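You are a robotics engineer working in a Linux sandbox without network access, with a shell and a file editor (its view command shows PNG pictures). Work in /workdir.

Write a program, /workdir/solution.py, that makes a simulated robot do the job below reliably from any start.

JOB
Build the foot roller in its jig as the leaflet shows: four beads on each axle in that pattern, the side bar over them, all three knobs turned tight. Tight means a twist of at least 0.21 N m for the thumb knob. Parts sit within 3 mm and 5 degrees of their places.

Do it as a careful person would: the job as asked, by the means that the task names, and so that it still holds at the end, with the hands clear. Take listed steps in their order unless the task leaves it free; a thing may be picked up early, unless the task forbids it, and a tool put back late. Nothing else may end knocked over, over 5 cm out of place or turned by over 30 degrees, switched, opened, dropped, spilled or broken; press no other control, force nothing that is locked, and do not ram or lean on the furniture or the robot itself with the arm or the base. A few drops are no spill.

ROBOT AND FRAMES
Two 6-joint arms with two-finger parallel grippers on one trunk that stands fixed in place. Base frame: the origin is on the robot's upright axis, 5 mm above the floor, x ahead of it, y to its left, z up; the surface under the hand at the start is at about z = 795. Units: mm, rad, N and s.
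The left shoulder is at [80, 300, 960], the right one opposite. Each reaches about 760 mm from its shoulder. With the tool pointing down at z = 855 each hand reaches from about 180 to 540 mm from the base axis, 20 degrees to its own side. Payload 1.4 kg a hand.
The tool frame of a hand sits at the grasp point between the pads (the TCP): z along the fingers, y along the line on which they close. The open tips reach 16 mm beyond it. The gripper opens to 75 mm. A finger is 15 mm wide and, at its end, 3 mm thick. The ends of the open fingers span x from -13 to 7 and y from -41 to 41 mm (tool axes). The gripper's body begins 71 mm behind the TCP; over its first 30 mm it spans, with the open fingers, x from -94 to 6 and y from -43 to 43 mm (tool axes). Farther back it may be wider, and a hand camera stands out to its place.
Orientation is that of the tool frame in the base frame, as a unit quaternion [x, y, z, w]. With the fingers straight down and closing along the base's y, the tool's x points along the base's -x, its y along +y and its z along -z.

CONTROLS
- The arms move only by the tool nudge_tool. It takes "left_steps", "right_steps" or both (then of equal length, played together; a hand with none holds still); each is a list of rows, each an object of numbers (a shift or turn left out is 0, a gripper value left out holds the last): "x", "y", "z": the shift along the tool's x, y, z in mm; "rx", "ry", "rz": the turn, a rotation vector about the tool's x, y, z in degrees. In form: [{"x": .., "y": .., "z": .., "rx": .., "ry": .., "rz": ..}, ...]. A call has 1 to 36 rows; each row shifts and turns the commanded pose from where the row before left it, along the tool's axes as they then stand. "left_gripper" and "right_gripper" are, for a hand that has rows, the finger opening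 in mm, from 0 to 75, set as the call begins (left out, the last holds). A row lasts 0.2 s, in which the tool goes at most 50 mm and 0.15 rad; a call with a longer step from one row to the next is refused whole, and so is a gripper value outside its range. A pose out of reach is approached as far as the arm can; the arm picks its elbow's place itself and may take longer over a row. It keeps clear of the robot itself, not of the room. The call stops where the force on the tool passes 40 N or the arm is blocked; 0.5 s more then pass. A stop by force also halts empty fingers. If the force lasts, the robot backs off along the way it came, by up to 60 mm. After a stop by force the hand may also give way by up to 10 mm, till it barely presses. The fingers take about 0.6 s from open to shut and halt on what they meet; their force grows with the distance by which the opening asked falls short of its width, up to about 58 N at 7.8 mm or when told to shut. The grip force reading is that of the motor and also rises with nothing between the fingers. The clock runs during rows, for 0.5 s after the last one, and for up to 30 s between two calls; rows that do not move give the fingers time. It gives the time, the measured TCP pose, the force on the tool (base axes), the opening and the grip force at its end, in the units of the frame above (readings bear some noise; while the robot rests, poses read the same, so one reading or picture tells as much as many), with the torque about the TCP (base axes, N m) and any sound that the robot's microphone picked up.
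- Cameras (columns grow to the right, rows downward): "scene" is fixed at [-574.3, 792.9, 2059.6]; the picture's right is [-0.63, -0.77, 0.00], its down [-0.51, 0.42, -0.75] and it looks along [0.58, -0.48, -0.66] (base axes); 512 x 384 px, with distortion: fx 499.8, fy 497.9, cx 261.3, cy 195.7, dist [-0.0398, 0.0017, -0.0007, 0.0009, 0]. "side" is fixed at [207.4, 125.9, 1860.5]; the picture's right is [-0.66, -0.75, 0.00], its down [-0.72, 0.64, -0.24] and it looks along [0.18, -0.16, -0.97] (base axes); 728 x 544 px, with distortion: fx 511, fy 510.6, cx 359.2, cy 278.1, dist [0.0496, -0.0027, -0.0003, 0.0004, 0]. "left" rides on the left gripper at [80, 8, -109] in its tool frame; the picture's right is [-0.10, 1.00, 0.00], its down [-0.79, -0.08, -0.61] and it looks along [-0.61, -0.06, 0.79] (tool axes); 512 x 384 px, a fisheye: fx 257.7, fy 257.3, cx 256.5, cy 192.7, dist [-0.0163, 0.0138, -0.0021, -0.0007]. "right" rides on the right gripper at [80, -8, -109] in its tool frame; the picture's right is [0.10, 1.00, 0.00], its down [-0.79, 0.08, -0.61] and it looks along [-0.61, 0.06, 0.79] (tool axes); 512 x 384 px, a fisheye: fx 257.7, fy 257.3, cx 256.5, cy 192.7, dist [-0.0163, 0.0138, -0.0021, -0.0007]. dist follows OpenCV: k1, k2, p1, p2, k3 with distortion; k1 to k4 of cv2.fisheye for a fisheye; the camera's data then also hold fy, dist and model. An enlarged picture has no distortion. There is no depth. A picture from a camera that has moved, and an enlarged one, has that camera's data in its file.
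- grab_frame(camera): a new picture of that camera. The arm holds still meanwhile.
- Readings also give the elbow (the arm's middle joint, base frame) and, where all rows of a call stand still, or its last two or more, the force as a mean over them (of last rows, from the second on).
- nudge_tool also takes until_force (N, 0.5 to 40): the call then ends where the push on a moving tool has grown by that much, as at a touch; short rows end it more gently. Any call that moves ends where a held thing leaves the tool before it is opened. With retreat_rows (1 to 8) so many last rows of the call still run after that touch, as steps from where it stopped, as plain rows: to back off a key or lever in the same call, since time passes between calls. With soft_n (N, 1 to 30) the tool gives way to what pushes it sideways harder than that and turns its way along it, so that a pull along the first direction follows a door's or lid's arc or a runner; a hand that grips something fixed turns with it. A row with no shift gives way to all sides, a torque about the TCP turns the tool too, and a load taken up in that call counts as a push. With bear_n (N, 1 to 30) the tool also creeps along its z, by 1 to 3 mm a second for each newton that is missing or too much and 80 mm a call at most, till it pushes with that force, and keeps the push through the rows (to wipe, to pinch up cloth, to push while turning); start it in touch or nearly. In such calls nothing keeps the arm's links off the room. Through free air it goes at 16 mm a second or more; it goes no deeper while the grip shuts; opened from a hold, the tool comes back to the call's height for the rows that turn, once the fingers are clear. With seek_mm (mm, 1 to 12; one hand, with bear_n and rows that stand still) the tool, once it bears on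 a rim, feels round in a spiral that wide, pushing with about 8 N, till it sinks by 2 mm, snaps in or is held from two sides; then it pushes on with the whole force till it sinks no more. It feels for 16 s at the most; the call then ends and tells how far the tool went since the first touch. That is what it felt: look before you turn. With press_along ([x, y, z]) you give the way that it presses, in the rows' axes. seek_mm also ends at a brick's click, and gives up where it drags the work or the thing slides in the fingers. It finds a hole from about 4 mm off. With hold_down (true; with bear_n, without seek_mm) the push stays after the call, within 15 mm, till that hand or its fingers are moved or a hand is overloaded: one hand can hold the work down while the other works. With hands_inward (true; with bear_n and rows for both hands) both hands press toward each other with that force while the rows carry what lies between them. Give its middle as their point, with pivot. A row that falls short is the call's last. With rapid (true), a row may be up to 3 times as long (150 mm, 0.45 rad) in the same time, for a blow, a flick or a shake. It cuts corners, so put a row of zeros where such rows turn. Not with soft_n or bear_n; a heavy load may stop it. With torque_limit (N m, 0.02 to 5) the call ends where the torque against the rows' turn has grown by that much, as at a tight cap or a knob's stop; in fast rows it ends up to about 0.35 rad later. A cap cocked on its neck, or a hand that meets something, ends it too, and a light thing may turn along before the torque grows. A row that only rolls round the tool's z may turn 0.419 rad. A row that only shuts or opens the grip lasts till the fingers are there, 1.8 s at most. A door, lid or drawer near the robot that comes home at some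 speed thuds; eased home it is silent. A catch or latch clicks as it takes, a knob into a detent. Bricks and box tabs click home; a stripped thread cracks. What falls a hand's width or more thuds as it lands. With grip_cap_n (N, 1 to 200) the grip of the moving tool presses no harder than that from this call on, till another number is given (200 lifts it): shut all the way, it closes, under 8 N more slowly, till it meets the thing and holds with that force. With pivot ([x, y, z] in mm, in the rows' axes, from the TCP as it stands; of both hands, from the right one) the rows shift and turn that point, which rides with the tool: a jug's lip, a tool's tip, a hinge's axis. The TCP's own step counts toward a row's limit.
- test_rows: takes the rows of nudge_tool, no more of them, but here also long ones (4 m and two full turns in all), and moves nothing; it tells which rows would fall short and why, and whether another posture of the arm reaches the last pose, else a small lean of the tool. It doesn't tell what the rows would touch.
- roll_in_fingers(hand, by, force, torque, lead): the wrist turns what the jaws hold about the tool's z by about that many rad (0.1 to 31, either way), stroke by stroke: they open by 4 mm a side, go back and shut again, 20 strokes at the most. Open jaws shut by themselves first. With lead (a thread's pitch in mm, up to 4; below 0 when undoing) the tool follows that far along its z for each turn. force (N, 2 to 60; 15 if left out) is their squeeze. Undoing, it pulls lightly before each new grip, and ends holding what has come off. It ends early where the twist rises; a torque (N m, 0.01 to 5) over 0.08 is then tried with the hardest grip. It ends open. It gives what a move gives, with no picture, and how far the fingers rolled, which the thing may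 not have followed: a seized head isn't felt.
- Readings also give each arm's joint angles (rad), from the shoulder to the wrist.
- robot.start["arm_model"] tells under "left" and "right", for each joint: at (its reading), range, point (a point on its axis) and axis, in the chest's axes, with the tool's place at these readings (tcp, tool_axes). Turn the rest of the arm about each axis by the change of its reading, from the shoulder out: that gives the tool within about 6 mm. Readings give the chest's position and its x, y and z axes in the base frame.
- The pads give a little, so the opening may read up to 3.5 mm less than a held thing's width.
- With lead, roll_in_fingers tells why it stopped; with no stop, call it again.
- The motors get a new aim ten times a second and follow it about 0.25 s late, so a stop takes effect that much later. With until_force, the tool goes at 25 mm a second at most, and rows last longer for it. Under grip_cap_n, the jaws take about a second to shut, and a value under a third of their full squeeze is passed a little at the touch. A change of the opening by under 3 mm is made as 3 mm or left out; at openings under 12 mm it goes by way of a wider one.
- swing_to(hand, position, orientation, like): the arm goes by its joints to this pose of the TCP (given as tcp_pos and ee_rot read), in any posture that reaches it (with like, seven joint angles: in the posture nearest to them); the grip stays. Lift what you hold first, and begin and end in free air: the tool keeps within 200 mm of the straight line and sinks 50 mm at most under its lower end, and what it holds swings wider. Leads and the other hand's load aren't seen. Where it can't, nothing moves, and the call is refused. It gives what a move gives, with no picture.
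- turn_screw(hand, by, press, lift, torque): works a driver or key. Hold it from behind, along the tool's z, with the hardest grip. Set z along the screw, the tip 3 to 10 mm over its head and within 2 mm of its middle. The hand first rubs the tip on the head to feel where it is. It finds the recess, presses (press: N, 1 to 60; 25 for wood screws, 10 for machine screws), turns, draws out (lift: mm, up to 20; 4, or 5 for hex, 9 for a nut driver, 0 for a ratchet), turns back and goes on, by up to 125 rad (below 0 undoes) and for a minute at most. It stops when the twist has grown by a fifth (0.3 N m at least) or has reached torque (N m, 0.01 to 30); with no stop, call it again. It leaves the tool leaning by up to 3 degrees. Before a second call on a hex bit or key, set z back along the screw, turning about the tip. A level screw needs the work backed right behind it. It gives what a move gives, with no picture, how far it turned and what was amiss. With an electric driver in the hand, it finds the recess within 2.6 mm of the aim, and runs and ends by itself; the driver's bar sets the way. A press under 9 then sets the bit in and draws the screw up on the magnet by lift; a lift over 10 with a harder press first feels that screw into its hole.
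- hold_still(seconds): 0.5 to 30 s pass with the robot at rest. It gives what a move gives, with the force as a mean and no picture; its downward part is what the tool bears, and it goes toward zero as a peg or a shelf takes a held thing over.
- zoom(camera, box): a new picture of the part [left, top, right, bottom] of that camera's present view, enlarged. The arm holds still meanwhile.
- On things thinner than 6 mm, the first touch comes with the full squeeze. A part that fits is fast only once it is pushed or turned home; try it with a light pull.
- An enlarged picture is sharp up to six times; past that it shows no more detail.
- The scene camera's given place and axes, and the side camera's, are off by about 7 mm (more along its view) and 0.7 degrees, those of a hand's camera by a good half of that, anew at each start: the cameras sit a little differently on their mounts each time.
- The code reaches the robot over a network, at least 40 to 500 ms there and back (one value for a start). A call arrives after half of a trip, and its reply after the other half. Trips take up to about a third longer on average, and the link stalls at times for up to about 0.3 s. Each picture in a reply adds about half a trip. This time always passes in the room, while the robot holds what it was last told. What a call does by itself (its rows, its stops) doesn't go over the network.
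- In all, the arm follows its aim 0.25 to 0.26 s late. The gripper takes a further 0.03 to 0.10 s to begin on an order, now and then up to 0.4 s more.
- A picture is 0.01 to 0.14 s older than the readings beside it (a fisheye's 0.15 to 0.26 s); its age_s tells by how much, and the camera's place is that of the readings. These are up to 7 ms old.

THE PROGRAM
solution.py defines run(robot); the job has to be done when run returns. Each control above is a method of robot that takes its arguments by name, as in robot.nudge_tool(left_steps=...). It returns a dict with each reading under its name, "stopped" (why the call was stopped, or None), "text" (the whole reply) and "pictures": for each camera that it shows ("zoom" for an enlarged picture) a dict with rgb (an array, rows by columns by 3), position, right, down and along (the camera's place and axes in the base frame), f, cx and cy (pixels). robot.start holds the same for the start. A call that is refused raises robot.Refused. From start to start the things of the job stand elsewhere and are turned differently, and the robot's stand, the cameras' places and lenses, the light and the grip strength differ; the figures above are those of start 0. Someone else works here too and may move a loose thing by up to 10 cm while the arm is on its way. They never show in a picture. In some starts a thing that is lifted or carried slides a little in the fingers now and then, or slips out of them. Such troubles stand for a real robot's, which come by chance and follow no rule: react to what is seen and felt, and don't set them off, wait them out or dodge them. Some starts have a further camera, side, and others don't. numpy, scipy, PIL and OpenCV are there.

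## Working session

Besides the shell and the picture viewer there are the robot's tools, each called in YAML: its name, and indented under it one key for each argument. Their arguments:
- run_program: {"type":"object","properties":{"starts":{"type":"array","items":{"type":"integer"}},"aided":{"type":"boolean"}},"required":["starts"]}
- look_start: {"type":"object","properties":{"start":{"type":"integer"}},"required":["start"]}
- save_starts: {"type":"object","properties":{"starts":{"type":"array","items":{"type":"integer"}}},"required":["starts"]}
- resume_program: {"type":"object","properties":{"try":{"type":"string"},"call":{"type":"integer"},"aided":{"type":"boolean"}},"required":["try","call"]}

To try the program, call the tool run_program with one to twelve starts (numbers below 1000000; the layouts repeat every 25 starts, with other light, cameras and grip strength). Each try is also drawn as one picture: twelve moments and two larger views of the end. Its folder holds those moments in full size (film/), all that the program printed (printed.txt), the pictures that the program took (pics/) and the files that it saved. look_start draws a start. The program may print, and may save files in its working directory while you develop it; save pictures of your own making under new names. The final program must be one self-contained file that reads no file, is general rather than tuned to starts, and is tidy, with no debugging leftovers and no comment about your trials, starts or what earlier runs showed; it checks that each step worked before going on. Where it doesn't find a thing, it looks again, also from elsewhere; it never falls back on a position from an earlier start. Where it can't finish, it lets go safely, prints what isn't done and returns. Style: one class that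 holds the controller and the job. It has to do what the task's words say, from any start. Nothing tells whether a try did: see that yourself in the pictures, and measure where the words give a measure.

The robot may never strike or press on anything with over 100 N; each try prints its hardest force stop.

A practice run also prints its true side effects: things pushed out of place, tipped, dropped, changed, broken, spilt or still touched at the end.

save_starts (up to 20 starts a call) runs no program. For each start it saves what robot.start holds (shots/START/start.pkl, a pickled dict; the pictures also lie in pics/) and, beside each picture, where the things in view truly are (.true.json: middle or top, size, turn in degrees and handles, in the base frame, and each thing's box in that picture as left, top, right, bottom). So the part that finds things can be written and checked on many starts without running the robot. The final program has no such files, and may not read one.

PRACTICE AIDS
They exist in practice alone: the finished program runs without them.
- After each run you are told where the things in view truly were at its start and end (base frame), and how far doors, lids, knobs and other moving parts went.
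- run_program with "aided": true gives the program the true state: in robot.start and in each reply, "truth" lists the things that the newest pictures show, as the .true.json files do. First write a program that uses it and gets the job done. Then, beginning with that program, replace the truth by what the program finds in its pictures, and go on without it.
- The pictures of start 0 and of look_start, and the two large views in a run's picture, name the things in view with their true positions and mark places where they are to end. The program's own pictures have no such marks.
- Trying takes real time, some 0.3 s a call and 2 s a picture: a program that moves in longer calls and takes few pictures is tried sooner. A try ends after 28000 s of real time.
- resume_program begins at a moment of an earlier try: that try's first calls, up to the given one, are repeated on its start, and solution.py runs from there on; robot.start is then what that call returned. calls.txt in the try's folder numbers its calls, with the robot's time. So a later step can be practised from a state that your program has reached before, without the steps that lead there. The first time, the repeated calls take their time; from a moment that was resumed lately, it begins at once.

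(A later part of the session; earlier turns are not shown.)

```bash
cd /workdir; sed -n '/STEP 14/,$p' runs/031_start69/log.txt | head -75 | cut -c1-220
```

```text
[636 1324] CK STEP 14 thumb knob t=3051
[636 1324] take right T(328,-294,19 t0) lean 30 head -4 merit 11.9
[641 1340]   settle True 1 [0.0 -0.1 0.2 | -1.1 -0.1 -0.9]
[644 1345]   fit@644 see_load 0.52 [0.4 1.6 0.0 | -2.2 0.1 2.2]
[644 1345]   fit@639 take 0.60 [0.1 0.2 -0.0 | -0.4 -0.6 0.7]
[644 1345]  gap 28.6 load [-0.53 -0.01 -0.85  2.56  0.05  7.06]
[648 1358]  way lean 32 head 34 low 0 sweep 70 merit -4.6 eye [235.  82. 296.]
[651 1358]   fit@650 see_load 0.43 [0.6 -0.9 -0.0 | 1.7 -1.1 -0.5] [-62.5   0.1 150.2] [ 2.  -0.2 -1.   1.  -1.6 -0.1]
[654 1363]   settle True 3 [0.6 -0.3 1.4 | -0.2 0.2 0.9]
[656 1363]   fit@655 see_load 0.45 [-0.6 1.1 0.0 | -0.7 -0.9 0.6] [-60.9   0.8 147. ] [ 1.5  0.3 -0.9  1.3 -1.8 -0.1]
[657 1366]   settle True 1 [-0.5 0.6 3.8 | -0.1 -0.5 -0.7]
[659 1366]   fit@658 see_load 0.45 [-0.0 0.2 -0.0 | -0.8 -0.3 0.5] [-60.8   0.6 145.3] [ 2.2 -0.4 -1.2  1.  -1.8  0.2]
[660 1369]   settle True 1 [-0.7 0.3 5.3 | -0.2 -0.4 0.2]
[662 1369]   fit@661 see_load 0.42 [-0.1 0.2 -0.0 | -0.6 -0.6 0.2] [-61.    0.6 145.9] [ 1.9 -0.3 -1.2  1.  -1.9  0.1]
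[664 1373]   settle True 2 [-0.6 0.3 5.7 | -0.2 -0.2 0.7]
[665 1376]   sink 2.9 [-3.3, 0.0, 5.5]
[667 1376]   fit@666 see_load 0.43 [0.5 -0.5 0.0 | 1.6 1.4 0.5] [-58.2  -1.8 143.8] [ 2.  -0.5 -1.1  1.1 -1.7  1.5]
[670 1380]   fit@669 see_load 0.47 [-0.4 0.3 0.1 | -0.6 -1.0 -1.0] [-61.6   0.5 148.3] [ 2.1 -0.6 -1.3  1.1 -2.3  0.1]
[671 1383]   settle True 1 [-0.3 0.3 2.4 | -0.1 0.1 1.3]
[673 1383]   fit@672 see_load 0.44 [-0.1 0.9 -0.0 | -1.3 -0.1 0.9] [-60.1   1.3 147.7] [ 1.7 -0.1 -1.   0.7 -1.6  0.4]
[674 1386]   settle True 1 [-0.3 1.0 5.1 | -0.5 0.3 -0.7]
[676 1386]   fit@675 see_load 0.43 [0.5 -1.0 0.0 | 1.4 1.8 -0.8] [-57.7  -0.8 144. ] [ 1.7  0.  -0.9  0.7 -1.1  0.7]
[678 1390]   settle True 2 [0.2 0.3 1.6 | 0.2 -0.6 1.2]
[680 1390]   fit@679 see_load 0.46 [-0.4 0.5 0.0 | -0.7 -1.1 1.0] [-61.8   0.3 147.7] [ 1.7 -0.1 -1.   0.9 -1.5  1. ]
[681 1393]   settle True 1 [-0.2 0.8 3.7 | 0.0 -0.1 -0.2]
[682 1396]   sink 1.4 [-4.3, -1.0, 5.0]
[684 1396]   fit@683 see_load 0.43 [0.2 -0.3 0.0 | 0.8 1.0 -0.2] [-58.2  -2.4 143.8] [ 1.8 -0.3 -1.   0.8 -1.3  1.5]
[687 1400]   fit@686 see_load 0.46 [0.1 -0.1 0.0 | 0.4 -0.7 -1.3] [-61.9   0.4 147.9] [ 1.7 -0.2 -1.   0.9 -2.3  0.4]
[690 1405]   settle True 3 [-0.4 -0.3 4.5 | -0.3 0.4 -1.1]
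[692 1405]   fit@691 see_load 0.44 [-0.1 0.2 0.0 | -0.3 -0.0 -0.2] [-58.6  -0.5 144.2] [ 2.4 -0.9 -1.4  0.9 -2.1  0.1]
[692 1405]   settle True 0 [-0.5 -0.2 4.5 | -0.6 0.4 -1.3]
[693 1409]   sink 1.8 [-4.2, -0.9, 5.1]
[695 1409]   fit@694 see_load 0.42 [-0.4 0.6 -0.0 | -1.4 -0.8 2.2] [-59.1  -0.9 144.6] [ 1.7 -0.5 -1.1  0.5 -2.1  1.6]
[698 1413]   fit@697 see_load 0.45 [-0.4 0.5 0.0 | -0.3 -0.9 -1.2] [-61.9   0.6 149.1] [ 1.7 -0.2 -1.   1.  -2.3 -0.3]
[699 1416]   settle True 1 [-0.6 1.5 0.2 | 0.1 0.1 -1.2]
[701 1416]   fit@700 see_load 0.45 [0.5 -1.7 0.1 | 4.6 3.9 -2.7] [-56.3  -3.3 141.7] [ 1.6  0.  -0.9  0.8 -2.1  0.4]
[708 1426]   settle True 7 [-0.7 -0.6 4.8 | -0.4 0.5 0.3]
[710 1426]   fit@709 see_load 0.47 [-1.3 1.2 -0.0 | -3.3 -1.7 1.8] [-62.4   4.9 147.5] [ 1.6 -0.  -1.   0.6 -1.1 -0.1]
[713 1431]   settle True 3 [-0.9 0.7 2.8 | -0.4 0.4 0.6]
[715 1431]   fit@714 see_load 0.44 [0.7 -0.6 0.1 | -0.0 0.0 0.3] [-60.4   1.4 146.4] [ 1.5 -0.  -1.   0.1 -1.4  0.5]
[715 1431]   settle True 0 [-0.2 0.1 2.9 | -0.2 0.5 0.9]
[716 1436]   sink 3.7 [-4.1, -1.3, 4.0]
[718 1436]   fit@717 see_load 0.43 [-0.2 0.7 0.0 | -0.9 -1.2 1.8] [-61.    0.5 144.5] [ 1.9 -0.6 -1.2  0.6 -1.4  1.4]
[721 1440]   fit@720 see_load 0.46 [1.4 -2.3 -0.0 | -1.7 -2.3 0.2] [-63.    0.3 151.1] [ 1.6 -0.1 -1.   0.9 -2.4 -0.2]
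[725 1446]   settle True 4 [0.9 -1.4 -0.7 | 0.5 -0.4 -0.0]
[727 1446]   fit@726 see_load 0.44 [-1.7 1.4 0.0 | 6.1 4.1 -3.7] [-55.8  -5.9 141.7] [ 1.4  0.1 -0.9  1.1 -2.6  0.5]
[730 1451]   settle True 3 [-0.5 0.7 0.1 | -0.1 -0.5 -0.3]
[732 1451]   fit@731 see_load 0.43 [-0.3 -0.3 0.1 | -0.6 1.4 -0.2] [-59.1   0.7 145. ] [ 1.7 -0.3 -1.1  0.8 -1.   0.1]
[734 1455]   settle True 2 [-0.4 0.2 1.8 | -0.4 0.1 1.5]
[736 1455]   fit@735 see_load 0.40 [1.3 -1.0 0.2 | 0.1 0.5 0.4] [-59.4   0.3 147.4] [ 1.2  0.2 -0.9 -0.  -1.2  0.9]
[738 1460]   settle True 2 [0.2 -0.5 3.3 | -0.3 -0.2 -1.0]
[739 1462]   sink 5.3 [-4.9, -0.6, 4.4]
[741 1462]   fit@740 see_load 0.46 [-2.6 2.6 0.1 | -4.2 -3.5 2.9] [-63.7   3.6 142.1] [ 0.8 -0.  -1.2  0.  -1.1  1. ]
[742 1467] PRINT Looking again, as the thumb knob doesn't go on its axle.
[743 1469] set_down T(328,-294,19 t0)
[746 1477] STOP stopped in row 11 (right hand): the force on the tool passed its limit at 43 N (the readings are from after the stop); the commanded pose is now the measured one
[746 1477] TEXT stops so far: 1, the hardest at 43 N | stopped in row 11 (right hand): the force on the tool passed its limit at 43 N (the readings are from after the stop); the commanded pose is now the measured one
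[747 1478] TEXT stops so far: 1, the hardest at 43 N
[748 1479] TEXT stops so far: 1, the hardest at 43 N
[749 1480] STOP stopped in row 2 (right hand): the force on the tool passed its limit at 40 N (the readings are from after the stop); the commanded pose is now the measured one
[749 1480] TEXT stops so far: 2, the hardest at 43 N | stopped in row 2 (right hand): the force on the tool passed its limit at 40 N (the readings are from after the stop); the commanded pose is now the measured one
[750 1481] TEXT stops so far: 2, the hardest at 43 N
[750 1481]   settle False 3 [4.5 3.9 5.2 | -19.9 20.0 14.3]
[751 1483] TEXT stops so far: 2, the hardest at 43 N
[751 1483]   sink 0.2 [-7.8, 0.0, 10.2]
[752 1484] TEXT stops so far: 2, the hardest at 43 N
[753 1487] TEXT stops so far: 2, the hardest at 43 N
[754 1490] TEXT stops so far: 2, the hardest at 43 N
[755 1491] TEXT stops so far: 2, the hardest at 43 N
[756 1497] TEXT stops so far: 2, the hardest at 43 N
[757 1498] TEXT stops so far: 2, the hardest at 43 N
[759 1498]   fit@758 height_of 0.09 [-0.0 -0.1 0.0 | 0.6 -0.7 -1.3] [-60.6  -0.7 132.2] [ 0.6  2.  -0.9 -0.3 -0.8 -1.5]
[761 1498]   fit@760 height_of 0.05 [-0.0 -0.0 0.0 | 0.1 -0.1 9.4] [-60.1  -0.1 142.9] [ 0.8  2.1 -0.9 -0.5 -1.9 -1.7]
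[762 1507] TEXT stops so far: 2, the hardest at 43 N
[763 1508] TEXT stops so far: 2, the hardest at 43 N
```

```bash
cd /workdir; ls; ls runs | tail -15; wc -l src/*.py; cat src/f_job.py
```

```text
dev
pics
runs
shots
solution.py
src
start0
v
029_start47
029_start48
030_start27
031_start50
031_start51
031_start52
031_start53
031_start54
031_start55
031_start56
031_start58
031_start62
031_start66
031_start69
031_start73
  399 src/a_geom.py
  133 src/b_shapes.py
  150 src/c_sight.py
  212 src/d_find.py
  239 src/e_plan.py
  548 src/f_job.py
 1681 total


# ---------------------------------------------------------------- the job

# Where the left hand looks from at first (x, y, height over the table, heading, lean); the right one mirrors it.
SURVEY = [(330, 420, 155, 20, -10), (330, 300, 135, 70, -15), (480, 340, 125, 60, 0), (500, 330, 125, 0, 15),
          (505, 330, 125, -85, 0), (440, 320, 135, -60, -10), (300, 300, 135, 0, -15), (300, 160, 135, -80, -10),
          (290, 150, 145, -10, -10), (300, 60, 155, 0, 0), (360, 90, 215, -35, 40), (490, 70, 245, 15, 45),
          (480, 120, 245, -75, 45), (480, 130, 300, -15, 42), (565, 230, 215, -5, 28), (390, 200, 205, -15, 20),
          (330, 360, 190, -30, 20)]
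TABLE_GUESS = 795
# How far a started knob still has to go down its thread, at 1 mm a turn.
THREAD = 5.6
# The leaflet's steps: each part, and its seat along the frame and over the lower bar.
LAYERS = [(SMOOTH, GROOVED), (GROOVED, KNOBBLY), (GROOVED, KNOBBLY), (SMOOTH, GROOVED)]
STEPS = ([(outer if x else middle, x, 13 + 26 * level)
          for level, (middle, outer) in enumerate(LAYERS) for x in sorted(AXLES, key=abs)]
         + [(BAR, 0, SHOULDER + 8)] + [(KNOB, x, SHOULDER + 27.5) for x in sorted(AXLES, key=abs)])


class FootRollerJob:
    """Drives the two arms and builds the roller.

    A LookupError means that something is not where it was thought to be: the step begins again with a new look.
    A RuntimeError ends the job.
    """

    def __init__(self, robot):
        self.robot, self.reply = robot, robot.start
        self.arms = [make_arm(robot.start, name) for name in ("left", "right")]
        self.lenses = robot.start["pictures"]
        self.things, self.built, self.doubted, self.failed, self.close_views = [], [], [], [], []
        self.chance = np.random.default_rng(0)
        self.frame = self.clutter = None

    # ------------------------------------------------------------ moving

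    def note(self, reply):
        self.reply = reply
        for arm in self.arms:
            joints = read_joints(arm, reply)
            arm.slack = np.clip(arm.slack + (joints - arm.joints) / 0.0026, -1, 1)
            arm.joints, arm.gap = joints, reply[arm.name + "_finger_gap"]

    def play(self, arm, aims, gap=None, **options):
        """Sends joint aims as rows; tells whether they all ran."""
        if gap is not None:
            options[arm.name + "_gripper"] = float(gap)
        rows = []
        for goal in np.clip(aims, *(arm.limits + [0.004, -0.004]).T):
            for arm.aim in between(arm, arm.aim, goal, 46):
                command = chain(arm, arm.aim)[0]
                step, arm.command = inv(arm.command) @ command, command
                values = np.r_[step[:3, 3], rotvec(step[:3, :3]) / DEG].tolist()
                rows.append(dict(zip(("x", "y", "z", "rx", "ry", "rz"), values)))
        for first in range(0, len(rows), 36):
            self.note(self.robot.nudge_tool(**{arm.name + "_steps": rows[first:first + 36]}, **options))
            cut_short = self.reply["stopped"] or "out of reach" in self.reply["text"]
            if cut_short:
                arm.aim, arm.command = arm.joints, chain(arm, arm.joints)[0]
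                self.anchor(arm)
            if arm.load and arm.gap < 10:
                lost, arm.load = arm.load, None
                raise LookupError(f"the {lost.shape.name} left the fingers")
            if cut_short:
                return False
        return True

    def anchor(self, arm):
        """Sets the arm's command anew where the arm is, as rows count from a command that a stop leaves unknown."""
        aim = aim_for(arm, arm.joints, 0)
        command = chain(arm, aim)[0]
        with suppress(self.robot.Refused):
            self.note(self.robot.swing_to(hand=arm.name, position=command[:3, 3].tolist(),
                                          orientation=Rotation.from_matrix(command[:3, :3]).as_quat().tolist(),
                                          like=list(self.reply[arm.name + "_joint angles"])))
            arm.aim, arm.command = aim, command

    def relax(self, arm, rows=1, **options):
        """Stays, and no longer pushes against anything."""
        return self.play(arm, [aim_for(arm, arm.joints, 0)] * rows, **options)

    def partner(self, arm):
        return self.arms[arm is self.arms[0]]

    def room(self, arm=None, without=None):
        """What an arm has to keep clear of."""
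        things = [thing for thing in self.things + self.built + [self.frame] if thing is not without]
        points = [apply(thing.pose, thing.shape.skin) for thing in things] + [self.clutter]
        points += [PEDESTAL + each.base * [1, 1, 0] for each in self.arms]
        if arm:
            other = self.partner(arm)
            forearm = apply(shoulder_seat(other), np.linspace(*chain(other, other.joints)[1][2:4], 8))
            points += [apply(tool_pose(other), HAND_SKIN)] + [forearm + 35 * way for way in (EX, -EX, EY, -EY, -EZ)]
        return Record(things=things, points=np.vstack(points), frame=self.frame, load=arm and arm.load, failed=self.failed)

    def travel(self, arm, goal, gap=None):
        """Goes over whatever is in the way to a posture."""
        for _ in range(3):
            stops = route(self.room(arm), arm, goal, max(arm.gap, gap or 0))
            path, way, aims = [arm.joints], np.zeros(6), []
            for i, stop in enumerate(stops):
                path += between(arm, path[-1], stop, 40 if i < len(stops) - 3 else 18)
            for last, q in zip(path, path[1:]):
                way = np.clip(way + (q - last) / 0.01, -1, 1)
                aims.append(aim_for(arm, q, way))
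            if self.play(arm, aims + 3 * aims[-1:], gap):
                self.anchor(arm)
                return
        raise RuntimeError(f"the {arm.name} arm is stopped on its way")

    def park(self, arm, make_way=False):
        """Takes an arm to its resting place, or higher up still to make way for the other one."""
        rest = arm.stations[-1] + make_way * np.array([0, -0.3, -0.15, 0.1, 0, 0])
        if norm(arm.joints - rest) > 0.1:
            self.travel(arm, rest)

    def glide(self, arm, goal, pace, pivot=(0, 0, 0), press=0.0, rest=2, **options):
        """Takes a point of the tool straight to where it is in the goal pose, so many mm a row."""
        handle = rigid(shift=pivot)
        start = tool_pose(arm) @ handle
        step = difference(goal @ handle, start)
        aims, last, way = [], arm.joints, np.zeros(6)
        for part in np.linspace(0, 1, int(max(norm(step[3:]), 150 * norm(step[:3])) / pace) + 2)[1:]:
            q = motor_joints(arm, stepped(start, part * step) @ inv(handle), arm.slack)
            way, last = np.clip(way + (q - last) / 0.003, -1, 1), q
            aims.append(aim_for(arm, q + arm.faults[3] * abs(way) * (np.sign(way) - arm.slack), way, press))
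        return self.play(arm, aims + aims[-1:] * rest, **options)

    def settle(self, arm, goal, tolerance, pivot=(0, 0, 0), tries=10):
        """Inches toward a pose until the turn and a point's shift are within tolerance; tells whether they are."""
        handle, kick = rigid(shift=pivot), np.full(6, 1.3)
        for left in range(tries, -1, -1):
            miss = difference(goal @ handle, tool_pose(arm) @ handle) / tolerance
            if abs(miss).max() < 1 or not left:
                return abs(miss).max() < 1
            start = arm.joints
            effects = joint_effects(arm, start, apply(chain(arm, start)[0], pivot)) / np.c_[tolerance]
            step = trim_step(effects, miss)
            way = np.sign(step)
            step += arm.faults[3] * abs(way) * (way - arm.slack)
            idle = 0.3 * arm.slack * (way == 0)
            if not self.play(arm, [aim_for(arm, start + step, way * push + idle) for push in (kick, 0.9)]):
                return False
            kick = np.where(way * (arm.joints - start) < 0.3 * abs(step), kick + 0.25, kick)
            kick = np.where(way * (arm.joints - start) > abs(step) + 0.003, kick - 0.2, kick)

    def sink(self, arm, depth, pace=3, **options):
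        """Lowers the hand from the shoulder alone, which keeps it true sideways; gives how far it went."""
        start, height = arm.joints, tool_pose(arm)[2, 3]
        shoulder = np.eye(6)[1]
        turn = -depth / joint_effects(arm, start, chain(arm, start)[0][:3, 3])[5, 1]
        turns = np.linspace(0, turn, int(abs(depth) / pace) + 2).tolist() + [turn]
        self.play(arm, [aim_for(arm, start + part * shoulder, np.sign(turn) * shoulder) for part in turns], **options)
        return height - tool_pose(arm)[2, 3]

    # ------------------------------------------------------------ looking

    def look(self, arm, point=None, radius=30):
        """A view from an arm's camera: the wide one, or one enlarged round a point."""
        if point is None:
            picture = self.robot.grab_frame(camera=arm.name)["pictures"][arm.name]
        else:
            wide = make_view(self.lenses[arm.name], arm)
            half = np.clip(wide.focal[0] * np.arctan(radius / norm(point - wide.pose[:3, 3])), 43, 170)
            middle = np.clip(project(wide, point), half, np.array(wide.rgb.shape[1::-1]) - 1 - half)
            box = np.r_[middle - half, middle + half].astype(int).tolist()
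            picture = self.robot.zoom(camera=arm.name, box=box)["pictures"]["zoom"]
        view = make_view(picture, arm)
        view.tones = tones_of(view.rgb, 0.6 if point is None else 1.1)
        view.open = np.pad(np.ones_like(view.rgb[4:-4, 4:-4, 0]), 4)
        view.hands = [(tool_pose(each), each.gap) for each in self.arms]
        return view

    def wide_view(self, arm):
        view = self.look(arm)
        mask_hand(view, camera_seat(arm), 2.5 if self.frame else 6)
        return view

    def first_tour(self, change):
        """Wide views of the table from places that are safe before anything is known."""
        views = []
        for arm in self.arms:
            for station in arm.stations:
                self.play(arm, [station + [0.06 * change * arm.side, 0, 0, 0, 0, 0.25 * change]] * 6)
                views.append(self.wide_view(arm))
        return views

    def tour(self):
        """Wide views of the table, each time from somewhat different places."""
        views, self.close_views = self.close_views, []
        for arm in self.arms:
            self.park_both()
            for station in arm.stations:
                station = np.clip(station + self.chance.uniform(-0.06, 0.06, 6), *arm.limits.T)
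                if clearance(self.room(arm), arm, station, 0) > 25:
                    self.travel(arm, station, 0)
                    views.append(self.wide_view(arm))
        return views

    def survey(self):
        """Calibrates the arms on what they see of the table, and finds the frame and the parts."""
        for arm in self.arms:
            arm.stations = [solve_joints(arm, rigid(tool_turn(heading * DEG * arm.side, lean * DEG),
                                                    [x, y * arm.side, TABLE_GUESS + z]))
                            for x, y, z, heading, lean in SURVEY]
            self.play(arm, [solve_joints(arm, shifted(arm.command, [-30, 20 * arm.side, 80]))], gap=0)
        taken = []
        for change in (0, 1, -1):
            taken += self.first_tour(change)
            spots, miss = calibrate(self.arms, taken)
            level = table_frame(spots, TABLE_GUESS)
            views = [Record(**vars(view) | dict(pose=level @ view.pose, hands=[])) for view in taken]
            for arm, view in product(self.arms, views):
                if view.hand == arm.name:
                    mask_hand(view, camera_seat(arm), 2.5)
            frame = find_frame(views)
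            if miss < 0.003 and frame and frame.score > 0.33:
                break
        else:
            raise RuntimeError("the jig with the axles isn't found")
        for arm in self.arms:
            arm.level = level
        self.frame = levelled(frame)
        self.find_parts(views)
        self.clutter = find_clutter(apply(level, spots), self.frame, self.things)

    def find_parts(self, views):
        """Takes the likeliest finds for the parts that are still to be built in."""
        for view in views:
            mask_things(view, self.built)
        finds = find_small_parts(views, self.frame) + find_bars(views)
        missing = self.sort_out(finds, views, 0.42)
        for shape, kinds in ((GROOVED, (GROOVED, KNOBBLY, SMOOTH)), (KNOB, (KNOB,))):
            if any(kind.name in missing for kind in kinds):
                finds += find_strays(views, self.frame, self.things + self.built + [self.frame], shape)
        self.sort_out(finds, views, 0.25)

    def credit(self, place):
        """How much a find counts: less far from the board, and less where a close look has shown nothing."""
        return (np.interp(on_board(self.frame, place), [-250, -40], [0.75, 1])
                * 0.85 ** sum(norm(place - other) < 10 for other in self.doubted))

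    def sort_out(self, finds, views, least):
        """Keeps as many finds of each kind as are needed, of those that score enough; names what is missing."""
        finds = [Record(shape=find.shape, pose=find.pose, score=find.score * self.credit(find.pose[:3, 3])) for find in finds]
        missing, self.things = [shape.name for shape, _, _ in STEPS[len(self.built):]], []
        for find in distinct([find for find in finds if find.score > least and plausible(find, views, self.frame)]):
            if find.shape.name in missing:
                missing.remove(find.shape.name)
                self.things.append(levelled(find))
        return missing

    def post_lookout(self, way):
        """Brings the free hand's camera to where it sees the work from the side."""
        other = self.partner(way.arm)
        tools = [shifted(way.goal, height * EZ) @ rigid(rot(-EZ * turn)) @ way.grip
                 for height in (way.top, way.lowest) for turn in np.arange(0, way.sweep + 0.3, 0.4)]
        post = vantage(self.room(other), other, apply(way.goal, (way.top / 2 - 8) * EZ),
                       np.vstack([apply(tool, HAND_SKIN) for tool in tools]), heading_of(tools[0]))
        self.travel(other, other.stations[-1] if post is None else post)

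    def views_at_frame(self, thing, margin):
        """Both cameras' enlarged views of a thing, their poses corrected by what is built."""
        views = [self.look(arm, thing.pose[:3, 3] - 10 * EZ, thing.shape.span + margin) for arm in self.arms]
        changes = [register(view, thing, [self.frame, *self.built]) for view in views]
        for view in views:
            view.hands = [(change @ tool, gap) for change, (tool, gap) in zip(changes, view.hands)]
        return views

    def see_load(self, arm, at_frame=True):
        """Finds where the held part is, as seen from the tool, and gives its pose; at the frame, by both cameras."""
        tool, shape = tool_pose(arm), arm.load.shape
        pose = tool @ arm.load.pose
        if at_frame:
            views = self.views_at_frame(Record(shape=shape, pose=pose), 10)
        else:
            views = [self.look(arm, pose[:3, 3] - 10 * EZ, shape.span + 10)]
        terms = dict(views=views, spread=[0.03, 0.1, 0.03, 3, 2, 3], axes=tool[:3, :3], others=self.built)
        fits = [fit(Record(shape=shape, pose=pose), reaches=(5, 4, 3, 2, 1.5, 1, 0.7), **terms)]
        fits += [fit(Record(shape=shape, pose=shifted(pose, 2.5 * way)), reaches=(3, 2, 2, 1.5, 1, 0.7), **terms)
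                 for way in (0, EZ, -EZ, heading_of(tool), -heading_of(tool), tool[:3, 1], -tool[:3, 1])]
        found = max(fits, key=lambda each: each.score - 0.012 * norm((each.pose - pose)[:3, 3]))
        if found.score < 0.4:
            slides = [rigid(rot(EY * turn), (x, 0, z)) for turn in (-0.3, 0, 0.3)
                      for x, z in ((0, 0), (-7, 0), (7, 0), (0, -7), (0, 7))]
            found = best_fit(shape, [tool @ slide @ inv(tool) @ found.pose for slide in slides], **terms)
        if found.score < 0.25:
            raise LookupError(f"the {shape.name} can't be made out in the fingers")
        arm.load.pose = inv(tool) @ found.pose
        return found.pose

    def height_of(self, part):
        """How far over its seat a part is seen on its axle; infinite if it isn't seen near it."""
        views = self.views_at_frame(part, 20)
        found = best_fit(part.shape, [shifted(part.pose, z * EZ) for z in (0, 5)], views, [0.01, 0.01, 0.003, 0.5, 0.5, 4],
                         (5, 4, 3, 2, 1.5, 1, 0.7), others=self.built)
        return (found.pose - part.pose)[2, 3] if found.score > 0.21 else np.inf

    def on_axle(self, part):
        """Whether a part is seen on its seat, or a knob on its thread: from here, or else from farther off."""
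        limit = 7.2 if part.shape is KNOB else 3
        if abs(self.height_of(part)) < limit:
            return True
        self.park_both()
        return abs(self.height_of(part)) < limit

    # ------------------------------------------------------------ handling

    def park_both(self):
        for arm in sorted(self.arms, key=lambda arm: norm(arm.joints - arm.stations[-1])):
            self.park(arm)

    def take(self, grasp):
        """Picks a loose thing up, after a close look at it."""
        arm, thing, shape = grasp.arm, grasp.thing, grasp.thing.shape
        other = self.partner(arm)
        self.park(other, make_way=other.side * grasp.tool[1, 3] > 170)
        self.travel(arm, motor_joints(arm, shifted(grasp.tool, HOVER * grasp.up)), grasp.gap)
        self.failed.append(grasp.tool)
        view = self.look(arm, thing.pose[:3, 3], shape.span + 5)
        found = best_fit(shape, [thing.pose] + comb(shape, [thing.pose], level_shifts(16), [view]), [view],
                         [0.02, 0.02, 0.03, 4, 4, 1.5], (8, 6, 5, 4, 3, 2, 2), others=self.room(without=thing).things)
        if found.score < 0.41 or norm((found.pose - thing.pose)[:3, 3]) > 12:
            self.doubted.append(thing.pose[:3, 3])
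            self.close_views = [view]
            raise LookupError(f"the {shape.name} isn't where it was seen")
        tool = found.pose @ inv(thing.pose) @ grasp.tool
        self.glide(arm, tool, 8)
        self.settle(arm, tool, [0.035] * 3 + [1.5] * 3, tries=5)
        if norm((tool_pose(arm) - tool)[:3, 3]) < 7:
            self.relax(arm, 7, gap=0, grip_cap_n=shape.squeeze)
        if abs(arm.gap + 1 - grasp.width) > 4:
            self.release(arm, grasp.gap, HOVER * grasp.up)
            raise LookupError(f"the fingers missed the {shape.name}")
        self.failed.pop()
        arm.load = Record(shape=shape, pose=inv(tool_pose(arm)) @ found.pose, origin=grasp)
        if arm.load.pose[2, 2] > 0 and shape is not KNOB:
            arm.load.pose = arm.load.pose @ FLIP
        self.things = [each for each in self.things if each is not thing]
        self.glide(arm, shifted(tool, HOVER * grasp.up), 8, rest=3)
        self.see_load(arm, at_frame=False)

    def release(self, arm, gap, retreat):
        arm.load = None
        self.relax(arm, 4, gap=gap)
        self.glide(arm, shifted(tool_pose(arm), retreat), 8)

    def set_down(self, grasp):
        """Puts the held part on the table where a grasp has it."""
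        arm = grasp.arm
        grasp = grasp_of(self.room(), arm, grasp.thing, inv(arm.load.pose)) or grasp
        self.travel(arm, motor_joints(arm, shifted(grasp.tool, HOVER * grasp.up)))
        self.glide(arm, shifted(grasp.tool, 4 * EZ), 6)
        self.settle(arm, shifted(grasp.tool, 4 * EZ), [0.035] * 3 + [3, 3, 2])
        self.sink(arm, 7)
        self.release(arm, grasp.gap, HOVER * grasp.up)
        self.things.append(grasp.thing)

    def next_move(self, shape, ways):
        """A lift that suits one of the ways; or else a lift and a drop that free such a part, or move a neighbour."""
        stock = [thing for thing in self.things if thing.shape is shape]
        crowd = [thing for thing in self.things for each in stock if thing is not each
                 and thing_distance(each, apply(thing.pose, thing.shape.skin)).min() < 45]
        for tight in (False, True):
            options = [Record(lift=grasp, drop=None, merit=grasp.merit + way.merit) for thing in stock for way in ways
                       if (grasp := grasp_of(self.room(without=thing), way.arm, thing, way.grip, tight))]
            for thing in stock:
                if not options or best_of(options).merit < 4:
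                    options += moves(self.room(without=thing), self.arms, thing, ways, tight)
            for thing in crowd if not options else []:
                options += moves(self.room(without=thing), self.arms, thing, [], tight)
            if options:
                return best_of(options)
        raise LookupError(f"no {shape.name} is seen where a hand can take it")

    def fetch(self, part):
        """Picks up a part so that it can go on its seat; gives the arm that holds it."""
        ways = holds(self.room(), self.arms, part)
        if not ways:
            raise RuntimeError(f"no hand reaches the seat of the {part.shape.name}")
        for _ in range(6):
            move = self.next_move(part.shape, ways)
            self.take(move.lift)
            if not move.drop:
                return move.lift.arm
            self.set_down(move.drop)
            if move.drop.thing.pose[2, 2] < 0.99:
                self.find_parts(self.tour())
        raise LookupError(f"the {part.shape.name} doesn't come to lie as it is needed")

    def line_up(self, arm, goal, rounds):
        """Brings the held part to a pose at the frame, by what both cameras see."""
        shape = arm.load.shape
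        for _ in range(rounds):
            self.see_load(arm)
            before = arm.joints
            self.settle(arm, goal @ inv(arm.load.pose), shape.tolerance, apply(arm.load.pose, -shape.foot * EZ), 15)
            if arm.joints is before:
                return

    def stir(self, arm, goal):
        """Rubs the held part lightly round a pose until it drops."""
        height = tool_pose(arm)[2, 3]
        for i, radius in enumerate(np.linspace(0, 3.5, 9)):
            step = np.r_[0.004 * radius * (-1) ** i * EZ, radius * rot(1.7 * i * EZ)[:, 0]]
            self.glide(arm, stepped(goal, step) @ inv(arm.load.pose), 2, press=2.5, rest=0)
            if tool_pose(arm)[2, 3] < height - 7:
                return

    def enter(self, arm, way, gate):
        """Gets the held part past the height at which it could come to rest on the axle."""
        shape = arm.load.shape

        def through():
            return (self.see_load(arm) - way.goal)[2, 3] < gate - (1 if shape is KNOB else 5)

        for again, ahead in enumerate((0, 0, 1.5, -1.5, 0)):
            goal = shifted(way.goal, (gate + 4) * EZ + ahead * heading_of(tool_pose(arm)))
            self.line_up(arm, goal, 4 if again or shape is BAR or shape is KNOB else 1)
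            self.sink(arm, 16, 2)
            if through():
                return
            if shape is not KNOB:
                self.stir(arm, shifted(way.goal, (gate - 2) * EZ))
                if through():
                    return
            self.glide(arm, shifted(way.goal, (gate + 9) * EZ) @ inv(arm.load.pose), 3)
        raise LookupError(f"the {shape.name} doesn't go on its axle")

    def mount(self, part):
        """Fetches a part, puts it on its axle and lets go of it; a knob is started on its thread."""
        arm, shape = self.fetch(part), part.shape
        way = descent(self.room(), arm, part, inv(arm.load.pose))
        if not way:
            raise LookupError(f"the {shape.name} lies too far askew in the fingers")

        def tool_at(height):
            return shifted(way.goal, height * EZ) @ inv(arm.load.pose)

        self.travel(arm, motor_joints(arm, tool_at(way.top + 9)))
        self.post_lookout(way)
        self.anchor(arm)
        self.enter(arm, way, way.top)
        if shape is KNOB:
            self.twist(arm, way, way.sweep, press=2)
            self.release(arm, shape.width + 14, 12 * EZ)
            return
        if shape is not BAR:
            shoulder = way.top - (STUD_TOP - SHOULDER)
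            self.glide(arm, tool_at(shoulder + 7), 4)
            self.enter(arm, way, shoulder)
        for press in (0.5, 2, 4):
            left = (shifted(part.pose, way.lowest * EZ) - tool_pose(arm) @ arm.load.pose)[:3, 3]
            if left[2] < -3:
                self.glide(arm, shifted(tool_pose(arm), left), 4, press=press)
        self.release(arm, shape.width + 10, (way.top + 9 - way.lowest) * EZ)

    def twist(self, arm, way, angle, press=1):
        """Turns the hand clockwise about an axle; gives the torque against it."""
        tool = tool_pose(arm)
        goal = way.goal @ rigid(rot(-EZ * angle), -EZ * angle / (2 * np.pi)) @ inv(way.goal) @ tool
        self.glide(arm, goal, 15, apply(inv(tool) @ way.goal, 10 * EZ), press)
        return self.reply[arm.name + "_ft_torque"][2]

    def tighten(self, part):
        """Turns a started knob down, stroke by stroke, until it twice resists firmly."""
        way = stroke(self.room(), self.arms, part)
        arm, wide, height, free, firm = way.arm, KNOB.width + 14, THREAD, [], 0
        self.things.append(Record(shape=KNOB, pose=shifted(part.pose, height * EZ)))
        self.park(self.partner(arm))
        self.travel(arm, motor_joints(arm, shifted(way.goal, (way.top + 9) * EZ) @ way.grip), wide)
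        self.things.pop()
        for count in range(1, 70):
            start = shifted(way.goal, max(height, 0) * EZ) @ way.grip
            self.glide(arm, start, 17, 5 * EZ)
            self.settle(arm, start, [0.04, 0.04, 0.15, 1.5, 1.5, 2], 5 * EZ)
            self.relax(arm, 4, gap=0, grip_cap_n=KNOB.squeeze)
            if abs(arm.gap - KNOB.width) > 5:
                self.release(arm, wide, 12 * EZ)
                raise LookupError("the thumb knob has left its thread")
            pieces, limit = 1 if height > 0.9 else int(way.sweep / 0.35), np.median(free or [0.1]) + 0.4
            for _ in range(pieces):
                torque = self.twist(arm, way, way.sweep / pieces)
                firm = firm + 1 if torque > limit else firm
                if torque > limit:
                    break
                free.append(torque)
                height -= way.sweep / pieces / (2 * np.pi)
            else:
                firm = 0
            self.relax(arm, 3, gap=wide)
            if firm == 2:
                self.glide(arm, shifted(tool_pose(arm), (way.top + 9) * EZ), 8)
                if 1.5 < self.height_of(part) < way.top:
                    raise RuntimeError("the thumb knob jams before it is down")
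                return
            if count % 5 == 0:
                seen = self.height_of(part)
                height = seen if seen < way.top else height
        raise RuntimeError("the thumb knob doesn't get tight")

    def let_go(self):
        """Puts back what a hand still holds, and draws both hands back."""
        for arm in self.arms:
            if arm.load:
                try:
                    self.glide(arm, shifted(tool_pose(arm), 30 * EZ), 6)
                    self.set_down(arm.load.origin)
                except LookupError as trouble:
                    print(f"While letting go, {trouble}.")
        self.park_both()

    def attempt(self, action, part):
        try:
            action(part)
            return True
        except LookupError as trouble:
            print(f"Looking again, as {trouble}.")
            self.let_go()
            return False

    def add(self, part):
        """Does one step of the leaflet."""
        for _ in range(6):
            self.attempt(self.mount, part)
            if self.on_axle(part) and (part.shape is not KNOB or self.attempt(self.tighten, part)):
                self.built.append(part)
                return
            self.find_parts(self.tour())
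        raise RuntimeError(f"the {part.shape.name} could not be put in its place")

    def build(self):
        try:
            self.survey()
            for shape, x, z in STEPS[len(self.built):]:
                self.add(Record(shape=shape, pose=self.frame.pose @ rigid(shift=(x, 0, z))))
            self.park_both()
            print("The foot roller is built and its three knobs are tight.")
        except (RuntimeError, self.robot.Refused) as trouble:
            print(f"Not done, as {trouble}. Still missing:", ", ".join(step[0].name for step in STEPS[len(self.built):]))
            if self.frame:
                with suppress(RuntimeError, self.robot.Refused):
                    self.let_go()


def run(robot):
    FootRollerJob(robot).build()
```

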